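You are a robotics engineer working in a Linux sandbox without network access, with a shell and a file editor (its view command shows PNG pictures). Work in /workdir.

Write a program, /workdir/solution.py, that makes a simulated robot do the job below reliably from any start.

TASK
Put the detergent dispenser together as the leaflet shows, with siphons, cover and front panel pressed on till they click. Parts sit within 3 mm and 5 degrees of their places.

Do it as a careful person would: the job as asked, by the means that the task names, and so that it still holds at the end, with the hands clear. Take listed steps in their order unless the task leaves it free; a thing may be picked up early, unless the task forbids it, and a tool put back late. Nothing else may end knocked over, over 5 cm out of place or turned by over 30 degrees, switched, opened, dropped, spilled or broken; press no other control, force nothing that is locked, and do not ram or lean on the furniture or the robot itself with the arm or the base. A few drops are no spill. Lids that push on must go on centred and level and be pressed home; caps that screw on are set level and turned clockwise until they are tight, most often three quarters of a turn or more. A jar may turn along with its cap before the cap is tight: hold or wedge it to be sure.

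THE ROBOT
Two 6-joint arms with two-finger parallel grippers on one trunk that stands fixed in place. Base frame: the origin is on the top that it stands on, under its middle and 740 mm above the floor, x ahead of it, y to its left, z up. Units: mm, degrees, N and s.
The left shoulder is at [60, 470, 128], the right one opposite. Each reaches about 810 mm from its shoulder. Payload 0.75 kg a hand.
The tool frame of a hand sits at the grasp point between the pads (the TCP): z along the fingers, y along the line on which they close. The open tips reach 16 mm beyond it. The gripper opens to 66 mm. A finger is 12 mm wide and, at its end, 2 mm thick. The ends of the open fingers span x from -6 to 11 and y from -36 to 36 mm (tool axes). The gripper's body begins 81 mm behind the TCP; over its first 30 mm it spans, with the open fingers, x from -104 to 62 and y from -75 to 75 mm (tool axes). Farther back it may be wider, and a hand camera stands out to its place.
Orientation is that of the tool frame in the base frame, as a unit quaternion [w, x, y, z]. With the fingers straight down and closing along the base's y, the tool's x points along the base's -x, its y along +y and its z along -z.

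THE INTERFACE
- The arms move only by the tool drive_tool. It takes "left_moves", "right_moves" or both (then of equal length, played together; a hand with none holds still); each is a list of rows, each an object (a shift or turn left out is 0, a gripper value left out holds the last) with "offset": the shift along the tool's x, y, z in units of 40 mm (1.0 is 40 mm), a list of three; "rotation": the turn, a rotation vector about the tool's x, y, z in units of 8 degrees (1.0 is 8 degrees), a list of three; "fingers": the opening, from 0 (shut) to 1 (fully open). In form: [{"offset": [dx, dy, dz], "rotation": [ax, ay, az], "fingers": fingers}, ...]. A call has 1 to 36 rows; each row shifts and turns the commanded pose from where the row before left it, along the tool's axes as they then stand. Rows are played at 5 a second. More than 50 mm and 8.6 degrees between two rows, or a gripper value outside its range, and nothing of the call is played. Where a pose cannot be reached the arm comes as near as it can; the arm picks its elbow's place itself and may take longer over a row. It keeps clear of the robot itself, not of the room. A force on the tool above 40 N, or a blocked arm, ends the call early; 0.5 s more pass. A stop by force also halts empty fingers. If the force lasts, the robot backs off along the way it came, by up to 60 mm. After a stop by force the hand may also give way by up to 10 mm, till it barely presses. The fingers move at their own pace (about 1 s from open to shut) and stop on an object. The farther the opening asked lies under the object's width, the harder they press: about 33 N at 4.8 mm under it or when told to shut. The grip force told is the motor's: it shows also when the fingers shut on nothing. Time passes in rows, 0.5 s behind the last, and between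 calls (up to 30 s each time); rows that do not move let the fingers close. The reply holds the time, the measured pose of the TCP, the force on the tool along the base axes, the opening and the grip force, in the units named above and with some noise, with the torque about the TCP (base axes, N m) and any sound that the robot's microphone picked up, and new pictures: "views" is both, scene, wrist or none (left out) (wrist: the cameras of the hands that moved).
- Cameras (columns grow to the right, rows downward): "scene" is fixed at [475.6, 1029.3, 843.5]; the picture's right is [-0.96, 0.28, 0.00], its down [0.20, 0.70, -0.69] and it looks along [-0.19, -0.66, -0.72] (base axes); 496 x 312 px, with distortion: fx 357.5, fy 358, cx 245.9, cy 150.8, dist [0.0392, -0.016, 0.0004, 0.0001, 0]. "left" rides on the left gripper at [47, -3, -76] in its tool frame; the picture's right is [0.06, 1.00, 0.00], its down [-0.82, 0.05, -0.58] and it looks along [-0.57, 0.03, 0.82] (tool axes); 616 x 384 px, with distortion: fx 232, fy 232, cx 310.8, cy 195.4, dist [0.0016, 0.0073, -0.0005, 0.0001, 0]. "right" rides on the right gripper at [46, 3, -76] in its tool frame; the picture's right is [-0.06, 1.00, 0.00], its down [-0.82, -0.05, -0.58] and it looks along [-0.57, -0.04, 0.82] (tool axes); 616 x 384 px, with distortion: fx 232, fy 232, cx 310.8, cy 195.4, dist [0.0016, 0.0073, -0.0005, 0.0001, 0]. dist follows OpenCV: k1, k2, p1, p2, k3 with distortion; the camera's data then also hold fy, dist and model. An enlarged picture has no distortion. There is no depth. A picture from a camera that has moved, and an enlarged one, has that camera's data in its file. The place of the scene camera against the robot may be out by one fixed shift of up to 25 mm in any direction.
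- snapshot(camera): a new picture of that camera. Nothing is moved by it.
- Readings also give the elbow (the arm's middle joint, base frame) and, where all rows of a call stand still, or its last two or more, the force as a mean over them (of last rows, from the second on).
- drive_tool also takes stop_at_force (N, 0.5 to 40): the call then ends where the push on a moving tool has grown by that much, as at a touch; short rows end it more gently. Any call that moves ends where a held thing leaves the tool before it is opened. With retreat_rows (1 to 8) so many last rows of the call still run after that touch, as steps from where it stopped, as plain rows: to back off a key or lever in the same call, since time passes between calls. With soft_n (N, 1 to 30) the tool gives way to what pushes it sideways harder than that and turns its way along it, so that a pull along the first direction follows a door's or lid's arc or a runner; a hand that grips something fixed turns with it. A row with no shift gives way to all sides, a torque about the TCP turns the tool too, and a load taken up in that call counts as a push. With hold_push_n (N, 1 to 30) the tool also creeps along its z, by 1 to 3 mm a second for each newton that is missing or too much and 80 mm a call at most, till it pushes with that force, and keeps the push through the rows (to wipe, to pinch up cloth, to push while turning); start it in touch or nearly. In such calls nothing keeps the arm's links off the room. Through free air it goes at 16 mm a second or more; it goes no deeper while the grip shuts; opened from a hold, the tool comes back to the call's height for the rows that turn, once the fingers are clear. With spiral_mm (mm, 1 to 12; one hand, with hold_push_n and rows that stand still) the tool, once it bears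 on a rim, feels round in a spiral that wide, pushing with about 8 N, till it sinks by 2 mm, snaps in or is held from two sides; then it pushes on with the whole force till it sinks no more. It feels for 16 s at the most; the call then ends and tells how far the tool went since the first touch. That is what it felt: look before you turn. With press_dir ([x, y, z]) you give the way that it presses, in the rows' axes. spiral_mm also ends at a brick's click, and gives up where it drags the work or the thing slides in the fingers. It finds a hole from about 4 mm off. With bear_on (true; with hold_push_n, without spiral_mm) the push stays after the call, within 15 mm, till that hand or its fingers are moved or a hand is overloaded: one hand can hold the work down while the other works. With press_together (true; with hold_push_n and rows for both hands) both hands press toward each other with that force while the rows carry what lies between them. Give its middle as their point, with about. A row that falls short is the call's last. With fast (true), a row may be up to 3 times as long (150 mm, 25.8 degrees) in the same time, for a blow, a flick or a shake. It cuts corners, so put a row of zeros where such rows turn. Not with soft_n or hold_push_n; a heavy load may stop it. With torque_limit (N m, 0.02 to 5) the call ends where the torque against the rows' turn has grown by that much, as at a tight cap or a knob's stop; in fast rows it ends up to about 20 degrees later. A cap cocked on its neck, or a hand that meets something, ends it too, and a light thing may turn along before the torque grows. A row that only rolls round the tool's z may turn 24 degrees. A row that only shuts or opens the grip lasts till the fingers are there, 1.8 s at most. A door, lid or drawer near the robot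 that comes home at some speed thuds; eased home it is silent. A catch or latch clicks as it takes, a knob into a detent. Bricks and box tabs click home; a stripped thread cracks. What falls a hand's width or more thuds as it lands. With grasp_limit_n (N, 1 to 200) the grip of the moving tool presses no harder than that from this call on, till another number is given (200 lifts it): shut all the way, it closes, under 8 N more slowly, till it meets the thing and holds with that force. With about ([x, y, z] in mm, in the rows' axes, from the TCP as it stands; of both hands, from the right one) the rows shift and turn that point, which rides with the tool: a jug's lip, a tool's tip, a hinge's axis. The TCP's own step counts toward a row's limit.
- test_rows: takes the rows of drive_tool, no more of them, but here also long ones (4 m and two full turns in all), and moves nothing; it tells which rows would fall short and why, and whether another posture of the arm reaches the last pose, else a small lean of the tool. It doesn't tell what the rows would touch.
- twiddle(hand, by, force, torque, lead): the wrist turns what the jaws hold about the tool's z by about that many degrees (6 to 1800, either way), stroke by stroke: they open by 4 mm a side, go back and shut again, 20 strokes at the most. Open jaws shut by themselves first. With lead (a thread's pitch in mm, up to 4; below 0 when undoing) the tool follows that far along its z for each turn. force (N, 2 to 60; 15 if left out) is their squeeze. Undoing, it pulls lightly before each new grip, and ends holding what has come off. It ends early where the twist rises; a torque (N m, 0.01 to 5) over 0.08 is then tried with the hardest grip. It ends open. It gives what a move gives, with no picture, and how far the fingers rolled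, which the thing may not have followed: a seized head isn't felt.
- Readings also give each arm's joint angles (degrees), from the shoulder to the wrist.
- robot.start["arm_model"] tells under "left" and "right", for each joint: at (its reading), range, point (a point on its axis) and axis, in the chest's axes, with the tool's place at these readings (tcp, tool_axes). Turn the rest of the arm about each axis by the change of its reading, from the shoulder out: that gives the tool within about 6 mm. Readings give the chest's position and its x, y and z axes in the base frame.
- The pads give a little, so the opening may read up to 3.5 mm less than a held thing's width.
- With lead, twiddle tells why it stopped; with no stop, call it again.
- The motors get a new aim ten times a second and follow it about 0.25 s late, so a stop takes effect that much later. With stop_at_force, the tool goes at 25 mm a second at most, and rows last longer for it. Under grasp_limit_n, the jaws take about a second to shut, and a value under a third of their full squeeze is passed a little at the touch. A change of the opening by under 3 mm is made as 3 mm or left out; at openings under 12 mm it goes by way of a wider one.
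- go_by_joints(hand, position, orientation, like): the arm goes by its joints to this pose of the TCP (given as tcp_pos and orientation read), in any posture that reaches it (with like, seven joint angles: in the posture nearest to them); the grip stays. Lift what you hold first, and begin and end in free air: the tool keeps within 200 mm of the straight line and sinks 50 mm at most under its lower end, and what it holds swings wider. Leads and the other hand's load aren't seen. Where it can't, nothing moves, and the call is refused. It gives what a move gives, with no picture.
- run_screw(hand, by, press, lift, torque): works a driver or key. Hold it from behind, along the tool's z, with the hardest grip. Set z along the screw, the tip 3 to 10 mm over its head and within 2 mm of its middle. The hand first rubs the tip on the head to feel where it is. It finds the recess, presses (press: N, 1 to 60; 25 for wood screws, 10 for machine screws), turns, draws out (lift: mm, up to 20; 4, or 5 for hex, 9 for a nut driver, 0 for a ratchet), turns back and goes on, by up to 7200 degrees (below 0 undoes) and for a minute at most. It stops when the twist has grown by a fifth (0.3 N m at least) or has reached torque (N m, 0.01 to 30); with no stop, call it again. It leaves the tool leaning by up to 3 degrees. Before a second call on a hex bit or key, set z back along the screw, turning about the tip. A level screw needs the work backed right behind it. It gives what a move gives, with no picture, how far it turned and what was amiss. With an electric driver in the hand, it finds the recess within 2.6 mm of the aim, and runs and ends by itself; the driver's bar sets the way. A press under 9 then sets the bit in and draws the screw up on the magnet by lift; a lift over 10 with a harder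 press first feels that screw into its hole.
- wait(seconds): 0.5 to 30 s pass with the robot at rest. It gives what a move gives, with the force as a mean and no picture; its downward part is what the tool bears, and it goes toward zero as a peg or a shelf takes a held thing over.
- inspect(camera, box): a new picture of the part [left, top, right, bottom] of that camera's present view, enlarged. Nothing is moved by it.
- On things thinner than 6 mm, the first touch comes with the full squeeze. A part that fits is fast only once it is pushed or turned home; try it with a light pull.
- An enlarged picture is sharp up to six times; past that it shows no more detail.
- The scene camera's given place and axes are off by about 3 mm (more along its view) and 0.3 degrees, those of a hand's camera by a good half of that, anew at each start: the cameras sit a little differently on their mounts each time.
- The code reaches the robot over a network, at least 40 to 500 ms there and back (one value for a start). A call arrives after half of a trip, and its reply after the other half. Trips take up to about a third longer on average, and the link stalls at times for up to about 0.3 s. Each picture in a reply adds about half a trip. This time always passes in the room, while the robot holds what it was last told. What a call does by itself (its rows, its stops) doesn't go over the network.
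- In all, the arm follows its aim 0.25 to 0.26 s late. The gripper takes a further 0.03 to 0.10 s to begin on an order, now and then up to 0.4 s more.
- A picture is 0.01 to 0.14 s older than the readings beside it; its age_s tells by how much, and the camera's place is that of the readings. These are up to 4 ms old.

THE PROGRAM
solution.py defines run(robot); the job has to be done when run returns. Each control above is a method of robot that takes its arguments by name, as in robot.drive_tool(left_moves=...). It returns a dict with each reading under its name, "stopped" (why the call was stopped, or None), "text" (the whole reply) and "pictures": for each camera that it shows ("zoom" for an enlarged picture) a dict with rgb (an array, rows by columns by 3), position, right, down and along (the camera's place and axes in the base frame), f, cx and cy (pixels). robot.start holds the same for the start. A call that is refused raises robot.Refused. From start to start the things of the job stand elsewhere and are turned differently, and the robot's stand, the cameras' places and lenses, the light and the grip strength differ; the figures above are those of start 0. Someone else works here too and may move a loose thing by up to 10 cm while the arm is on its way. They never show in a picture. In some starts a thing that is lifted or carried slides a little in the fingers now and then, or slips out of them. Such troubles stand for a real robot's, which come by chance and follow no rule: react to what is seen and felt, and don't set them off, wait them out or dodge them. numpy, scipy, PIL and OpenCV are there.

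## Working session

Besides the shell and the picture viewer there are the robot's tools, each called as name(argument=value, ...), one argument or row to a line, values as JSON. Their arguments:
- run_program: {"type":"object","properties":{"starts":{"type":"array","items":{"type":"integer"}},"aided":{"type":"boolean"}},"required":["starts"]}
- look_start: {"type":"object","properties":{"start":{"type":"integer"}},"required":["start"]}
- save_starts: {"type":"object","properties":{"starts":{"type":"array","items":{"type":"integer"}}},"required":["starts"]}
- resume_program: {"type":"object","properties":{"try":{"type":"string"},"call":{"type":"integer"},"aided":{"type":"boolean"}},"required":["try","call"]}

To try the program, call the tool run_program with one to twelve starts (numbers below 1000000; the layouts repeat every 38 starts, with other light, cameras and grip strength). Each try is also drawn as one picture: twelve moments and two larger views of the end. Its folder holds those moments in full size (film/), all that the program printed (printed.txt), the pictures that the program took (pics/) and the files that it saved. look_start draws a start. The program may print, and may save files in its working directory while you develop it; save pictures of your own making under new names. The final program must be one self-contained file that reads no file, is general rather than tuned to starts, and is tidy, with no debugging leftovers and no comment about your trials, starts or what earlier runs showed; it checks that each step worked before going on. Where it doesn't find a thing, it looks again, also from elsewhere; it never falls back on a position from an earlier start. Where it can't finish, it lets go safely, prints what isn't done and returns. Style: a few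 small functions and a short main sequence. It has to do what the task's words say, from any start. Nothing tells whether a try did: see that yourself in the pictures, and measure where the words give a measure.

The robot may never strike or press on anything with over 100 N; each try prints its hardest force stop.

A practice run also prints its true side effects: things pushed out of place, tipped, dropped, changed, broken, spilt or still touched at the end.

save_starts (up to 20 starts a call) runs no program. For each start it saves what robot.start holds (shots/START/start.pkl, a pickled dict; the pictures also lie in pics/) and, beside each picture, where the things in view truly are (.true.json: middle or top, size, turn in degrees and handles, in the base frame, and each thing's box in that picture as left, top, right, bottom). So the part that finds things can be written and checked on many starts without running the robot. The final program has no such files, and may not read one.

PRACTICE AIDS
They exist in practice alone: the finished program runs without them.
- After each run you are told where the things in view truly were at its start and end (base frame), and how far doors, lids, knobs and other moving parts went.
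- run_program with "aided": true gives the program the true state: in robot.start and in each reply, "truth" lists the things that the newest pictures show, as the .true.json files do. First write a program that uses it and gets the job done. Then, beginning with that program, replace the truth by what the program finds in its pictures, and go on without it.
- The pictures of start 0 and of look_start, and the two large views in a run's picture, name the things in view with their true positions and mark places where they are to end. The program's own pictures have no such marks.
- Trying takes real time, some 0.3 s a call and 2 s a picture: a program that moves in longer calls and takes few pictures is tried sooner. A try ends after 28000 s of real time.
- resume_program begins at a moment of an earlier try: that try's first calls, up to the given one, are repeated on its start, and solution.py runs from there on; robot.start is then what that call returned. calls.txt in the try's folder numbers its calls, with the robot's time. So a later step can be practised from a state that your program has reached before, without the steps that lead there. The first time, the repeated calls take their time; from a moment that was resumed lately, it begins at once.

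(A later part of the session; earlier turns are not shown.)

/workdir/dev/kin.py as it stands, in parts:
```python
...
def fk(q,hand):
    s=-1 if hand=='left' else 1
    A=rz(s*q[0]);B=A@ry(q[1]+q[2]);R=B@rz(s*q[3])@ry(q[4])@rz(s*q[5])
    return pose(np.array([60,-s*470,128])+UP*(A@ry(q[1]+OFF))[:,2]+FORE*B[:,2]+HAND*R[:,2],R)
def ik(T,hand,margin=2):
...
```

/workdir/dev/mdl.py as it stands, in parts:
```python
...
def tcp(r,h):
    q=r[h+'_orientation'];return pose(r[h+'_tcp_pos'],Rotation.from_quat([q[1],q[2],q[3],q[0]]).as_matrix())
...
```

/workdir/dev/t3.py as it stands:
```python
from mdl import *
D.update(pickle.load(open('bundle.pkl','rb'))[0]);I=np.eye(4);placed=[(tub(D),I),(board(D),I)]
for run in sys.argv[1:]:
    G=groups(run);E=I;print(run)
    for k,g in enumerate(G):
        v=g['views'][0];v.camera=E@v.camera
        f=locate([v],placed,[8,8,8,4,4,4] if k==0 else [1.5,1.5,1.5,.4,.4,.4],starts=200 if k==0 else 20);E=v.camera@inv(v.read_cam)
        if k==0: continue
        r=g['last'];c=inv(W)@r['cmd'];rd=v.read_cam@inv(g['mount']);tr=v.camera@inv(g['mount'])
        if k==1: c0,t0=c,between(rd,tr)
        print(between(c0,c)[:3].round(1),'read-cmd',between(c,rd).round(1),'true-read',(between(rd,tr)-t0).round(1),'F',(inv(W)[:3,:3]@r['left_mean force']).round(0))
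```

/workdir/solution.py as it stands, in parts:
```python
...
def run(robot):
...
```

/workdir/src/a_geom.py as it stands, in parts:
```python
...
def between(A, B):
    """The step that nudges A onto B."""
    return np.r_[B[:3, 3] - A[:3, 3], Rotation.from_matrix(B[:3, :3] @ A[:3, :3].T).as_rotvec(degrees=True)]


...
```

```bash
cd /workdir/dev; python3 t3.py 010_start9; python3 t3.py 010_start21 | awk 'NR%2==0'
```

```text
010_start9
[0. 0. 0.] read-cmd [-3.8  1.2  2.7  0.2 -0.1  0.5] true-read [0. 0. 0. 0. 0. 0.] F [-1.  2.  3.]
[1.5 0.  0. ] read-cmd [-3.2  1.2  2.3  0.1 -0.1  0.2] true-read [-0.2 -0.   0.1  0.   0.   0. ] F [-1.  1.  3.]
[ 3. -0.  0.] read-cmd [-2.9  1.3  2.2  0.1 -0.1  0.1] true-read [-0.1 -0.1  0.1  0.  -0.   0. ] F [-1.  1.  3.]
[ 4.5 -0.   0. ] read-cmd [-2.8  1.3  1.8  0.1 -0.1  0.1] true-read [ 0.   0.1  0.2  0.  -0.1  0. ] F [-1.  2.  3.]
[ 3. -0.  0.] read-cmd [-1.2  1.3  1.6  0.1 -0.1  0.1] true-read [-0.1  0.1  0.2  0.  -0.1  0. ] F [-1.  2.  3.]
[1.5 0.  0. ] read-cmd [ 0.4  1.1  1.4  0.1 -0.1  0.1] true-read [-0.1  0.1  0.2  0.  -0.1  0. ] F [0. 1. 2.]
[0. 0. 0.] read-cmd [ 1.8  1.1  1.3  0.  -0.1  0. ] true-read [-0.1 -0.   0.2  0.  -0.1  0. ] F [1. 0. 2.]
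[-1.5  0.   0. ] read-cmd [ 2.7  1.   1.3  0.  -0.1 -0. ] true-read [ 0.  -0.1  0.  -0.  -0.1  0. ] F [1. 0. 2.]
[-3. -0.  0.] read-cmd [ 2.1  0.7  1.1  0.  -0.1 -0. ] true-read [ 0.   0.  -0.  -0.  -0.1  0. ] F [1. 1. 2.]
[-4.5 -0.   0. ] read-cmd [ 2.6  0.6  1.1  0.  -0.1 -0. ] true-read [-0.2  0.  -0.2 -0.  -0.   0. ] F [ 1. -0.  1.]
[-6.  0.  0.] read-cmd [ 2.4  0.3  1.  -0.  -0.1 -0. ] true-read [-0.1  0.2 -0.2  0.  -0.   0. ] F [ 1. -1.  2.]
[-4.5 -0.   0. ] read-cmd [ 0.8  0.3  0.8 -0.1 -0.1 -0. ] true-read [ 0.   0.1 -0.1  0.   0.   0. ] F [ 1. -2.  1.]
[-3. -0.  0.] read-cmd [-0.7  0.3  0.7 -0.1 -0.1 -0. ] true-read [ 0.   0.1 -0.1  0.   0.   0. ] F [ 0. -4. -0.]
[-1.5  0.   0. ] read-cmd [-2.2  0.2  0.6 -0.1 -0.1  0.1] true-read [ 0.1  0.1 -0.1  0.   0.   0. ] F [-1. -1.  1.]
[-1.5  1.5  0. ] read-cmd [-2.1 -1.2  0.5 -0.1 -0.1  0.1] true-read [ 0.1  0.1 -0.1  0.   0.   0. ] F [-1. -5. -0.]
[-1.5  3.   0. ] read-cmd [-1.7 -2.7 -1.1 -0.4 -0.1  0.1] true-read [-0.1  0.2 -0.1  0.   0.   0. ] F [-0. -8. -2.]
[-1.5  4.5  0. ] read-cmd [-1.8 -2.8 -1.1 -0.4 -0.1  0.1] true-read [-0.2  0.1  0.1  0.  -0.1  0. ] F [-0. -9. -2.]
[-1.5  6.   0. ] read-cmd [-1.2 -2.5 -2.  -0.5 -0.2  0.1] true-read [-0.4  0.1  0.1 -0.  -0.1  0. ] F [-1. -9. -2.]
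[-1.5  4.5  0. ] read-cmd [-1.1 -0.9 -1.9 -0.5 -0.2  0.1] true-read [-0.4  0.1  0.1 -0.  -0.1 -0. ] F [-1. -2. -0.]
[-1.5  3.   0. ] read-cmd [-1.   0.7 -1.8 -0.5 -0.2  0.1] true-read [-0.5  0.   0.1 -0.  -0.1 -0. ] F [-1.  1.  0.]
[-1.5  1.5  0. ] read-cmd [-0.9  2.1 -1.9 -0.5 -0.2  0.1] true-read [-0.5  0.1  0.1 -0.  -0.1 -0. ] F [-1.  6.  2.]
[-1.5  0.   0. ] read-cmd [-0.9  2.2 -3.4 -0.7 -0.2  0.1] true-read [-0.3  0.2  0.1 -0.  -0.1  0. ] F [-1.  9.  1.]
[-1.5 -1.5  0. ] read-cmd [-1.   1.6 -4.6 -0.8 -0.2  0.1] true-read [-0.   0.1  0.1 -0.1 -0.1  0. ] F [-2. 10.  0.]
[-1.5 -3.   0. ] read-cmd [-0.7  2.  -3.7 -0.7 -0.2  0.1] true-read [-0.1  0.1 -0.  -0.1 -0.   0. ] F [-1.  9. -0.]
[-1.5 -4.5  0. ] read-cmd [-0.4  2.  -3.7 -0.8 -0.2  0.1] true-read [-0.3  0.1  0.1 -0.  -0.1  0. ] F [-1.  9.  0.]
[-1.5 -3.   0. ] read-cmd [-0.3  0.4 -3.7 -0.8 -0.2  0.1] true-read [-0.3  0.   0.  -0.  -0.1  0. ] F [-1.  7. -0.]
[-1.5 -1.5  0. ] read-cmd [-0.2 -1.2 -3.6 -0.8 -0.2  0.1] true-read [-0.3  0.1  0.  -0.  -0.   0. ] F [-1.  2. -2.]
[-1.5  0.   0. ] read-cmd [-0.2 -2.3 -3.2 -0.7 -0.2  0.1] true-read [-0.3  0.   0.  -0.  -0.   0. ] F [ 0. -6. -3.]
[-1.5  0.   1.5] read-cmd [-0.2 -1.9 -3.2 -0.7 -0.2  0.1] true-read [-0.3  0.1 -0.  -0.  -0.   0. ] F [-0. -6. -3.]
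[-1.5  0.   3. ] read-cmd [-0.3 -1.9 -4.2 -0.8 -0.2  0.1] true-read [-0.3  0.1  0.3 -0.  -0.   0. ] F [-0. -5. -3.]
[-1.5  0.   4.5] read-cmd [-0.1 -1.9 -4.4 -0.9 -0.2  0.1] true-read [-0.4  0.   0.1 -0.   0.   0. ] F [ 0. -5. -3.]
[-1.5  0.   6. ] read-cmd [-0.8 -2.1 -5.  -1.  -0.1  0.1] true-read [-0.   0.1 -0.1  0.   0.   0. ] F [-0. -3. -4.]
[-1.5  0.   4.5] read-cmd [-0.8 -1.6 -3.3 -0.9 -0.1  0.1] true-read [ 0.   0.1 -0.1  0.   0.   0. ] F [-0. -1. -2.]
[-1.5  0.   3. ] read-cmd [-0.8 -0.8 -1.7 -0.6 -0.   0.1] true-read [ 0.1 -0.   0.   0.   0.   0. ] F [-1.  1. -1.]
[-1.5  0.   1.5] read-cmd [-0.6  0.3 -0.1 -0.3 -0.   0.1] true-read [-0.1  0.1 -0.1  0.   0.   0. ] F [-1.  2.  1.]
[-1.5  0.   0. ] read-cmd [-0.8  1.5  1.2  0.   0.   0.1] true-read [ 0.  -0.   0.1  0.  -0.   0. ] F [-1.  2.  2.]
[-1.5  0.  -1.5] read-cmd [-0.6  1.7  2.1  0.1  0.   0.1] true-read [-0.2 -0.   0.1 -0.  -0.   0. ] F [-1.  3.  3.]
[-1.5  0.  -3. ] read-cmd [-0.6  1.6  2.8  0.2  0.1  0.1] true-read [-0.2  0.2  0.1 -0.  -0.1  0. ] F [-1.  2.  3.]
[-1.5  0.  -4.5] read-cmd [-0.5  1.1  2.7  0.2  0.1  0.1] true-read [-0.2  0.3  0.4 -0.  -0.1  0. ] F [-1.  1.  4.]
[-1.5  0.  -3. ] read-cmd [-0.4  1.   1.   0.2  0.1  0.1] true-read [-0.3  0.3  0.4 -0.  -0.1  0. ] F [-1.  0.  2.]
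[-1.5  0.  -1.5] read-cmd [-0.4 -0.1 -0.4 -0.2  0.   0.1] true-read [-0.2  0.3  0.1 -0.  -0.1 -0. ] F [-1. -1. -0.]
[-1.5  0.   0. ] read-cmd [-0.  -0.4 -2.  -0.4  0.   0.1] true-read [-0.4 -0.1  0.2 -0.  -0.1 -0. ] F [-1. -2. -1.]
[0. 0. 0.] read-cmd [-2.6  1.6  2.5  0.1 -0.   0.4] true-read [0. 0. 0. 0. 0. 0.] F [-0.  1.  4.]
[ 3. -0.  0.] read-cmd [-2.4  1.6  2.1  0.  -0.  -0.1] true-read [ 0.2  0.  -0.1  0.   0.  -0. ] F [-1. -0.  2.]
[ 3. -0.  0.] read-cmd [-1.2  1.6  1.6 -0.  -0.1 -0.1] true-read [ 0.3 -0.1  0.2  0.   0.1 -0. ] F [-0. -2.  1.]
[0. 0. 0.] read-cmd [ 1.8  1.4  1.3 -0.1 -0.1 -0.1] true-read [ 0.2 -0.1  0.2  0.   0.1 -0. ] F [1. 1. 2.]
[-3. -0.  0.] read-cmd [ 1.4  1.2  1.4 -0.1 -0.   0. ] true-read [ 0.  -0.2 -0.2  0.   0.  -0. ] F [ 1. -2.  1.]
[-6.  0.  0.] read-cmd [ 1.3  0.9  1.1 -0.2 -0.1  0. ] true-read [ 0.1 -0.1 -0.1  0.   0.  -0. ] F [ 1. -1.  2.]
[-3. -0.  0.] read-cmd [-1.7  0.8  0.7 -0.2 -0.1  0. ] true-read [ 0.1 -0.1 -0.   0.   0.  -0. ] F [-0. -1.  1.]
[-1.5  1.5  0. ] read-cmd [-2.1 -0.5 -0.7 -0.5 -0.1 -0. ] true-read [ 0.  -0.2  0.   0.   0.  -0. ] F [-0. -6. -1.]
[-1.5  4.5  0. ] read-cmd [-2.  -2.5 -1.3 -0.6 -0.1 -0. ] true-read [-0.1  0.1  0.   0.1  0.1 -0. ] F [-0. -8. -2.]
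[-1.5  4.5  0. ] read-cmd [-2.  -0.4 -1.9 -0.7 -0.1 -0. ] true-read [ 0.  -0.3  0.2  0.1 -0.  -0.1] F [-1. -4. -1.]
[-1.5  1.5  0. ] read-cmd [-1.8  2.5 -2.3 -0.6 -0.1 -0. ] true-read [ 0.  -0.2  0.2  0.1 -0.  -0.1] F [-1.  7.  1.]
[-1.5 -1.5  0. ] read-cmd [-1.6  2.5 -4.2 -0.9 -0.1 -0. ] true-read [ 0.2 -0.   0.1  0.1  0.1 -0. ] F [-1. 10.  1.]
[-1.5 -4.5  0. ] read-cmd [-1.4  2.8 -3.7 -0.9 -0.1 -0.1] true-read [ 0.3 -0.1 -0.   0.   0.1 -0. ] F [-1.  9.  0.]
[-1.5 -1.5  0. ] read-cmd [-1.4 -0.2 -3.5 -0.9 -0.1 -0.1] true-read [ 0.3 -0.2 -0.1  0.   0.1  0. ] F [ 0. -1. -2.]
[-1.5  0.   1.5] read-cmd [-1.3 -1.3 -3.2 -0.9 -0.1 -0.1] true-read [ 0.2 -0.2 -0.3 -0.   0.1  0. ] F [-0. -6. -3.]
[-1.5  0.   4.5] read-cmd [-1.  -1.2 -4.4 -1.  -0.1 -0. ] true-read [-0.  -0.1 -0.   0.   0.1 -0. ] F [ 0. -5. -4.]
[-1.5  0.   4.5] read-cmd [-0.8 -1.4 -3.8 -1.1 -0.1 -0.1] true-read [-0.2  0.  -0.2 -0.   0.1  0. ] F [ 0. -3. -3.]
[-1.5  0.   1.5] read-cmd [-1.2  0.7 -0.8 -0.5 -0.1 -0.1] true-read [-0.  0.  0.  0.  0. -0.] F [-0. -0.  0.]
[-1.5  0.  -1.5] read-cmd [-1.2  2.3  1.6  0.  -0.  -0.1] true-read [-0.   0.   0.1  0.   0.  -0. ] F [-1.  2.  3.]
[-1.5  0.  -4.5] read-cmd [-1.6  2.7  3.6  0.2  0.  -0.1] true-read [ 0.4 -0.  -0.1  0.   0.  -0. ] F [-1.  1.  4.]
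[-1.5  0.  -1.5] read-cmd [-1.2  1.5 -0.1 -0.1 -0.  -0.1] true-read [ 0.1  0.   0.2  0.   0.  -0. ] F [-1. -1.  1.]
```

```bash
cd /workdir/dev; cat > t4.py <<'E'
from mdl import *
import kin
for run in('010_start9','010_start21'):
    L=pickle.load(open(f'../runs/{run}/log.pkl','rb'));X=[];Y=[];Q=[]
    for r in L:
        if 'cmd' not in r: continue
        q=kin.ik(tcp(r,'left'),'left');c=kin.ik(r['cmd'],'left');T=kin.fk(q,'left')
        J=np.array([between(T,kin.fk(q+np.eye(6)[j]*.01,'left'))/.01 for j in range(6)]).T
        w=np.r_[np.array(r['left_mean force'])/1000*57.3,r['left_torque']]
        X.append(q-c);Y.append(J.T@w);Q.append(q)
    X=np.array(X);Y=np.array(Y);Q=np.array(Q)
    print('k Nm/deg',(X*Y).sum(0)/(X*X).sum(0),'corr',[round(np.corrcoef(X[:,j],Y[:,j])[0,1],2) for j in range(6)])
    print('min',X.min(0),'max',X.max(0))
    if run[-1]=='9':
        for x,q in list(zip(X,Q-Q[0]))[12:]: print(x,q)
E
python3 t4.py
```

```text
k Nm/deg [ 0.66  0.25  4.45  0.19 -0.65  0.27] corr [np.float64(0.78), np.float64(0.29), np.float64(0.95), np.float64(0.19), np.float64(-0.53), np.float64(0.77)]
min [-0.63 -0.22 -0.57 -0.15  0.08 -0.56] max [0.35 1.08 0.49 0.15 0.5  0.32]
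[-0.27  0.   -0.08  0.15  0.16 -0.34] [-0.11  0.09  0.33  0.19 -0.23 -0.63]
[-0.44  0.05 -0.12  0.04  0.18 -0.48] [-0.05  0.12  0.31  0.07 -0.21 -0.54]
[-0.45 -0.2   0.2   0.04  0.11 -0.49] [-0.04  0.13  0.3   0.07 -0.21 -0.53]
[-0.49 -0.18  0.45  0.15  0.16 -0.56] [-0.06  0.42  0.2   0.18 -0.08 -0.58]
[-0.41 -0.22  0.44  0.03  0.25 -0.45] [ 0.04  0.65 -0.16  0.07  0.08 -0.45]
[-0.36 -0.08  0.49  0.07  0.17 -0.3 ] [ 0.1   1.05 -0.46  0.11  0.09 -0.29]
[-0.31  0.15  0.17  0.03  0.15 -0.35] [ 0.14  1.02 -0.43  0.07 -0.01 -0.35]
[-0.28  0.43 -0.19  0.03  0.24 -0.32] [ 0.15  1.03 -0.44  0.07 -0.01 -0.34]
[-0.27  0.68 -0.49  0.03  0.29 -0.3 ] [ 0.15  1.01 -0.4   0.07 -0.03 -0.34]
[-0.23  0.97 -0.57 -0.01  0.32 -0.26] [ 0.16  1.04 -0.14  0.03 -0.07 -0.31]
[-0.23  1.08 -0.43  0.07  0.3  -0.28] [ 0.14  0.87  0.34  0.1  -0.17 -0.36]
[-0.19  1.01 -0.56  0.03  0.39 -0.23] [ 0.17  0.54  0.56  0.07 -0.15 -0.32]
[-0.16  0.98 -0.52  0.03  0.38 -0.2 ] [ 0.18  0.25  0.93  0.07 -0.24 -0.31]
[-0.17  0.7  -0.17  0.03  0.3  -0.2 ] [ 0.19  0.23  0.95  0.07 -0.24 -0.3 ]
[-0.18  0.43  0.16  0.03  0.25 -0.22] [ 0.19  0.23  0.94  0.07 -0.22 -0.3 ]
[-0.17  0.2   0.33  0.03  0.3  -0.21] [ 0.22  0.27  0.77  0.07 -0.09 -0.27]
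[-0.22  0.24  0.35  0.11  0.09 -0.28] [ 0.18  0.22  0.6   0.15 -0.02 -0.34]
[-0.14  0.28  0.41  0.03  0.15 -0.18] [ 0.26  0.18  0.46  0.07  0.31 -0.23]
[-0.21  0.43  0.27  0.07  0.24 -0.26] [ 0.19  0.24  0.14  0.11  0.67 -0.31]
[-0.2   0.45  0.41 -0.05  0.12 -0.21] [ 0.2   0.18  0.08 -0.01  0.83 -0.27]
[-0.17  0.39  0.15 -0.08  0.33 -0.17] [ 0.22  0.2   0.01 -0.04  0.77 -0.23]
[-0.21  0.28 -0.05 -0.01  0.5  -0.23] [ 0.19  0.17  0.    0.03  0.66 -0.29]
[-0.12  0.19 -0.22 -0.15  0.32 -0.1 ] [ 0.27  0.17  0.02 -0.12  0.2  -0.16]
[-0.12  0.15 -0.43 -0.11  0.32 -0.11] [ 0.28  0.21  0.01 -0.08 -0.08 -0.17]
[-0.16  0.02 -0.47 -0.04  0.34 -0.17] [ 0.24  0.18  0.16 -0.   -0.33 -0.23]
[-0.14 -0.09 -0.47 -0.07  0.34 -0.14] [ 0.26  0.15  0.34 -0.04 -0.61 -0.2 ]
[-0.14 -0.13 -0.47 -0.07  0.39 -0.14] [ 0.25  0.2   0.53 -0.04 -0.84 -0.2 ]
[-0.1   0.02 -0.27 -0.15  0.18 -0.08] [ 0.29  0.27  0.54 -0.12 -0.77 -0.14]
[-0.11  0.02  0.04 -0.08  0.09 -0.12] [ 0.28  0.17  0.66 -0.04 -0.58 -0.17]
[-0.08  0.16  0.15 -0.12  0.08 -0.07] [ 0.32  0.23  0.59 -0.08 -0.31 -0.12]
k Nm/deg [0.72 0.21 2.71 0.93 0.26 0.29] corr [np.float64(0.83), np.float64(0.32), np.float64(0.92), np.float64(0.35), np.float64(-0.09), np.float64(0.89)]
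min [-0.42 -0.08 -0.71 -0.16  0.12 -0.45] max [0.27 1.16 0.35 0.04 0.57 0.25]
```

```bash
cd /workdir; ls; ls src dev; cat src/a_geom.py; cat src/c_track.py
```

```text
dev
pics
runs
shots
solution.py
src
start0
dev:
__pycache__
bundle.pkl
bundle.py
cams.pkl
crop.py
kin.py
load.py
m.png
mdl.py
mg.py
mont.py
over.py
t1.py
t2.py
t3.py
t4.py
tab.py
tab.txt
tab2.py
x0.py
x1.py

src:
a_geom.py
c_track.py
import itertools

import cv2
import numpy as np
from scipy.spatial.transform import Rotation

inv, norm = np.linalg.inv, np.linalg.norm


# ---------------------------------------------------------------- geometry (mm, degrees)

def turn(axis, degrees):
    """A rigid turn about 'x', 'y', 'z' or a vector."""
    axis = np.eye(3)["xyz".index(axis)] if isinstance(axis, str) else unit(axis)
    return pose((0, 0, 0), Rotation.from_rotvec(axis * degrees, degrees=True).as_matrix())


def pose(position, axes=np.eye(3)):
    T = np.eye(4)
    T[:3, :3], T[:3, 3] = axes, position
    return T


def shift(x, y, z):
    return pose((x, y, z))


def unit(v):
    return np.asarray(v, float) / norm(v, axis=-1, keepdims=True)


def apply(T, points):
    return np.asarray(points, float) @ T[:3, :3].T + T[:3, 3]


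def nudged(T, step):
    """T shifted by step[:3] and turned about its own origin by the rotation vector step[3:]."""
    return pose(T[:3, 3] + step[:3], Rotation.from_rotvec(step[3:], degrees=True).as_matrix() @ T[:3, :3])


def between(A, B):
    """The step that nudges A onto B."""
    return np.r_[B[:3, 3] - A[:3, 3], Rotation.from_matrix(B[:3, :3] @ A[:3, :3].T).as_rotvec(degrees=True)]


def heading(v):
    return np.degrees(np.arctan2(v[1], v[0]))


# ---------------------------------------------------------------- fitting shapes to the edges in pictures

class Shape:
    """A solid made of boxes (x0, x1, y0, y1, z0, z1), with points along the edges that a camera can see.

    marks are further lines as point lists; tube is (radius, z0, z1) of a round body; rounding gives the radius
    of the edges; pale says that its upward faces look brighter than what lies beside them."""

    def __init__(self, boxes, marks=(), hidden=(), tube=None, rounding=lambda p, t: 0, pale=False, trim=0.0):
        self.boxes = np.array(list(boxes) + list(hidden), float).reshape(-1, 3, 2)
        self.tube, self.pale = tube, pale
        rows = [self.creases(box, trim) for box in self.boxes[:len(boxes)]] + [self.line(m) for m in marks]
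        rows = np.vstack(rows + [np.zeros((0, 12))])
        self.points, self.tangents, self.faces = rows[:, :3], rows[:, 3:6], rows[:, 6:].reshape(-1, 2, 3)
        self.radii = np.array([rounding(p, t) for p, t in zip(self.points, self.tangents)], float)
        self.corners = np.array([c for box in self.boxes for c in itertools.product(*box)])

    def contains(self, points, margin=0.0):
        p = points[:, None]
        return ((p > self.boxes[..., 0] - margin) & (p < self.boxes[..., 1] + margin)).all(2).any(1)

    def creases(self, box, trim):
        rows = []
        for a, i, j in itertools.product(range(3), (0, 1), (0, 1)):
            b, c = (a + 1) % 3, (a + 2) % 3
            u, v = np.eye(3)[b] * (2 * i - 1), np.eye(3)[c] * (2 * j - 1)
            length = box[a, 1] - box[a, 0] - 2 * trim
            n = int(max(0, np.ceil(length / 1.5)))
            p = np.zeros((n, 3))
            p[:, a], p[:, b], p[:, c] = box[a, 0] + trim + (np.arange(n) + 0.5) * length / max(n, 1), box[b, i], box[c, j]
            free = ~np.any([self.contains(p + 0.1 * d) for d in (u + v, u - v, v - u)], axis=0)
            rows.append(np.c_[p, np.tile(np.r_[np.eye(3)[a], u, v], (n, 1))][free])
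        return np.vstack(rows)

    @staticmethod
    def line(points):
        rows = []
        for a, b in zip(np.array(points[:-1], float), np.array(points[1:], float)):
            n = int(np.ceil(norm(b - a) / 1.5))
            rows += [np.r_[a + (b - a) * (k + 0.5) / n, unit(b - a), np.zeros(6)] for k in range(n)]
        return np.array(rows)

    def hides(self, eye, points):
        """Which of the points lie behind this solid as seen from eye (both in its own frame)."""
        ray = (points - eye).astype(np.float32)
        scale = 1 / np.where(np.abs(ray) < 1e-6, np.float32(1e-6), ray)
        near, far = np.float32(0), (1 - 0.05 / norm(ray, axis=1))[:, None]
        for k in range(3):
            a, b = (scale[:, k, None] * np.float32(self.boxes[:, k, s] + d - eye[k]) for s, d in ((0, 0.02), (1, -0.02)))
            near, far = np.maximum(near, np.minimum(a, b)), np.minimum(far, np.maximum(a, b))
        return (near < far).any(1)

    def outline(self, eye):
        """Points, tangents and face normals of the edges that face eye."""
        if self.tube is None:
            keep = ~self.hides(eye, self.points)
            p, t, faces = self.points[keep], self.tangents[keep], self.faces[keep]
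            corner, rim = faces.sum(1), unit(np.cross(t, eye - p))
            rim *= np.sign((rim * corner).sum(1, keepdims=True))
            both_seen = (np.einsum("nkc,nc->nk", faces, eye - p) > 0).all(1, keepdims=True)
            return p + self.radii[keep, None] * (np.where(both_seen, corner * 0.707, rim) - corner), t, faces
        r, z0, z1 = self.tube
        graze = np.arccos(min(1, r / max(r, np.hypot(eye[0], eye[1]))))
        toward = np.arctan2(eye[1], eye[0])
        rows = [self.line([(r * np.cos(a), r * np.sin(a), z) for z in (z0 + 1, z1 - 2)]) for a in (toward - graze, toward + graze)]
        ring = np.linspace(-np.pi, np.pi, 48, endpoint=False)
        for z, radius, face_seen in ((z0, r, eye[2] < z0), (z1 - 0.45, r - 0.45, eye[2] > z1)):
            a = toward + ring[(np.abs(ring) > graze) == face_seen]
            rows.append(np.c_[radius * np.cos(a), radius * np.sin(a), z + 0 * a, -np.sin(a), np.cos(a), np.zeros((len(a), 7))])
        rows = np.vstack(rows)
        return rows[:, :3], rows[:, 3:6], rows[:, 6:].reshape(-1, 2, 3)


class View:
    """One picture, free of distortion, with the pose of its camera (z along the view)."""

    def __init__(self, picture, camera, blind=()):
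        rgb = picture["rgb"]
        self.f, self.centre, self.camera = picture["f"], np.array([picture["cx"], picture["cy"]]), camera
        if picture.get("dist") is not None:
            K = np.array([[self.f, 0, self.centre[0]], [0, picture.get("fy", self.f), self.centre[1]], [0, 0, 1]])
            rgb = cv2.undistort(rgb, K, np.array(picture["dist"], float), None, np.diag([1, self.f / K[1, 1], 1]) @ K)
            self.centre[1] *= self.f / K[1, 1]
        self.rgb = rgb
        r, g, b = cv2.split(cv2.GaussianBlur(rgb.astype(np.float32), (0, 0), 0.6))
        grey = (r + g + b) / 3
        self.planes = cv2.merge([20 * np.sqrt(grey + 8), 70 * (r - b) / (grey + 25), 70 * (g - (r + b) / 2) / (grey + 25)])
        self.free = np.zeros(rgb.shape[:2], np.uint8)
        self.free[3:-3, 3:-3] = 1
        for hull in blind:
            outline = cv2.convexHull(np.round(self.pixels(hull)).astype(np.int32))
            cv2.fillConvexPoly(self.free, outline, 0)
            cv2.polylines(self.free, [outline], True, 0, 5)

    def pixels(self, p):
        return self.centre + self.f * p[..., :2] / np.maximum(p[..., 2:], 1)

    def project(self, points):
        return self.pixels(apply(inv(self.camera), points))

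    def shows(self, px):
        h, w = self.free.shape
        return self.free[np.clip(px[..., 1], 0, h - 1).astype(int), np.clip(px[..., 0], 0, w - 1).astype(int)] > 0

    def read(self, image, px):
        px = px.astype(np.float32)
        return cv2.remap(image, px[..., 0], px[..., 1], cv2.INTER_LINEAR, borderMode=cv2.BORDER_REPLICATE)

    def visible_edges(self, shape, T, others, limit):
        """World points and tangents of a shape's edges in this view, and toward which side they brighten."""
        eye = self.camera[:3, 3]
        p, t, faces = shape.outline(apply(inv(T), eye))
        p, t, faces = apply(T, p), t @ T[:3, :3].T, faces @ T[:3, :3].T
        px = self.project(p)
        length = norm(self.project(p + 1.5 * t) - px, axis=1)
        keep = self.shows(px) & ((p - eye) @ self.camera[:3, 2] > 20) & (length > 0.3 * self.f / norm(p - eye, axis=1))
        keep &= (np.arange(len(p)) * 0.618034) % 1 < min(1, limit / max(1, keep.sum())) * np.minimum(1, length / 2)
        for other, place in others:
            keep[keep] = ~other.hides(apply(inv(place), eye), apply(inv(place), p[keep]))
        p, t, faces = p[keep], t[keep], faces[keep]
        lit = shape.pale & (faces[..., 2] > 0.85) & (np.einsum("nkc,nc->nk", faces, eye - p) > 0)
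        return p, t, -(lit[..., None] * faces[:, ::-1]).sum(1)

    def measure(self, p, t, bright, reach):
        """The strongest steps in the picture across each edge point: normals, offsets (pixels) and strengths."""
        px = self.project(p)
        along = unit(self.project(p + 0.1 * t) - px)
        normal = along[:, ::-1] * [1, -1]
        line = px[:, None] + np.arange(-reach - 2, reach + 3)[:, None] * normal[:, None]
        taps = [self.read(self.planes, line + k * along[:, None]) for k in (-2, 0, 2)]
        slope = np.gradient(sum(taps) / 3, axis=1)
        power = norm(slope, axis=2)
        a, b, c = power[:, :-2], power[:, 1:-1], power[:, 2:]
        offset = np.arange(-reach - 1, reach + 2) + 0.5 * (a - c) / np.minimum(a - 2 * b + c, -1e-6)
        skew = norm(taps[2] - taps[0], axis=2)[:, 1:-1] / 4
        strength = (b >= a) * (b > c) * b ** 2 / (b ** 2 + 9 * skew ** 2 + 12) * (0.75 + 0.25 * b / (b + 12))
        side = np.sign(((self.project(p + 0.1 * bright) - px) * normal).sum(1))
        strength *= np.where(side[:, None] * slope[:, 1:-1, 0] < -0.3 * b, 0.3, 1) * self.shows(line[:, 1:-1])
        best = np.argsort(-strength, axis=1)[:, :3 if reach < 6 else 7]
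        return normal, np.take_along_axis(offset, best, 1), np.take_along_axis(strength, best, 1)

    def sensitivity(self, p, normal, pivot):
        """Pixels that each point moves along its normal per mm and per degree about the pivot."""
        c = apply(inv(self.camera), p)
        g = np.c_[normal, -(normal * c[:, :2]).sum(1) / c[:, 2]] * self.f / c[:, 2:] @ self.camera[:3, :3].T
        return np.c_[g, np.radians(np.cross(p - pivot, g))]


def best_step(J, offset, strength, spread, bias, starts):
    """The step that brings most edge points onto steps in the pictures, from several random beginnings."""
    prior = inv(spread @ spread.T)
    step = np.random.default_rng(0).normal(size=(starts, 6)) @ spread.T * np.linspace(0, 1.2, starts)[:, None] ** 0.5
    wide = np.sqrt(((J @ spread) ** 2).sum(1))[:, None, None] * (0.3 if starts > 1 else 0)
    JJ = (J[:, :, None] * J[:, None]).reshape(-1, 36)
    for share in (1, 1, 0.7, 0.5, 0.35, 0.25, 0.15, 0.1, 0, 0, 0):
        sigma = np.maximum(1.0, wide * share)
        miss = offset[:, None] - (J @ step.T)[..., None]
        like = strength[:, None] * np.exp(-0.5 * (miss / sigma) ** 2)
        total = like.sum(2) + 0.15
        weight, pull = (x.sum(2) / total / (2 + sigma[..., 0] ** 2) for x in (like, like * miss))
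        H = (weight.T @ JJ).reshape(-1, 6, 6) + prior
        score = like.max(2).sum(0) - 1.5 * ((step + bias) @ prior * (step + bias)).sum(1)
        step = step + np.linalg.solve(H, (pull.T @ J - (step + bias) @ prior)[..., None])[..., 0]
    k = np.argmax(score)
    return step[k], like[:, k].max(1), inv(H[k])


class Fit:
    """Moves a group of shapes, as one body, onto the edges in the views.

    spread is how far the body may be off (6 numbers or a 6 x 6 factor). The result is its pose, the share of
    its visible edges that were found (match), how many points were seen, and the remaining doubt."""

    def __init__(self, views, group, guess, spread, others=(), starts=40):
        spread = np.diag(spread) if np.ndim(spread) == 1 else spread
        self.pose, self.match, self.seen, self.covariance = guess, 0.0, 0, spread @ spread.T
        for search, limit in ((1, 350), (0.3, 350), (0, 700), (0, 700)):
            J, offset, strength = self.collect(views, group, others, spread * search, limit)
            if len(J) < 12:
                break
            step, like, self.covariance = best_step(J, offset, strength, spread, between(guess, self.pose),
                                                    int(1 + starts * search))
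            self.pose, self.match, self.seen = nudged(self.pose, step), float(like.mean()), len(like)
        self.doubt = np.sqrt(np.diag(self.covariance))

    def collect(self, views, group, others, spread, limit):
        placed = [(shape, self.pose @ T) for shape, T in group]
        rows = [(np.zeros((0, 6)), np.zeros((0, 7)), np.zeros((0, 7)))]
        for view, (k, (shape, T)) in itertools.product(views, enumerate(placed)):
            p, t, bright = view.visible_edges(shape, T, placed[:k] + placed[k + 1:] + list(others), limit)
            if len(p):
                sway = max(norm(view.sensitivity(p, np.tile(n, (len(p), 1)), self.pose[:3, 3]) @ spread, axis=1).mean()
                           for n in np.eye(2))
                normal, *found = view.measure(p, t, bright, int(min(3 + 2.5 * sway, 120)))
                rows.append((view.sensitivity(p, normal, self.pose[:3, 3]),
                             *(np.pad(x, ((0, 0), (0, 7 - x.shape[1]))) for x in found)))
        return (np.vstack(x) for x in zip(*rows))
```

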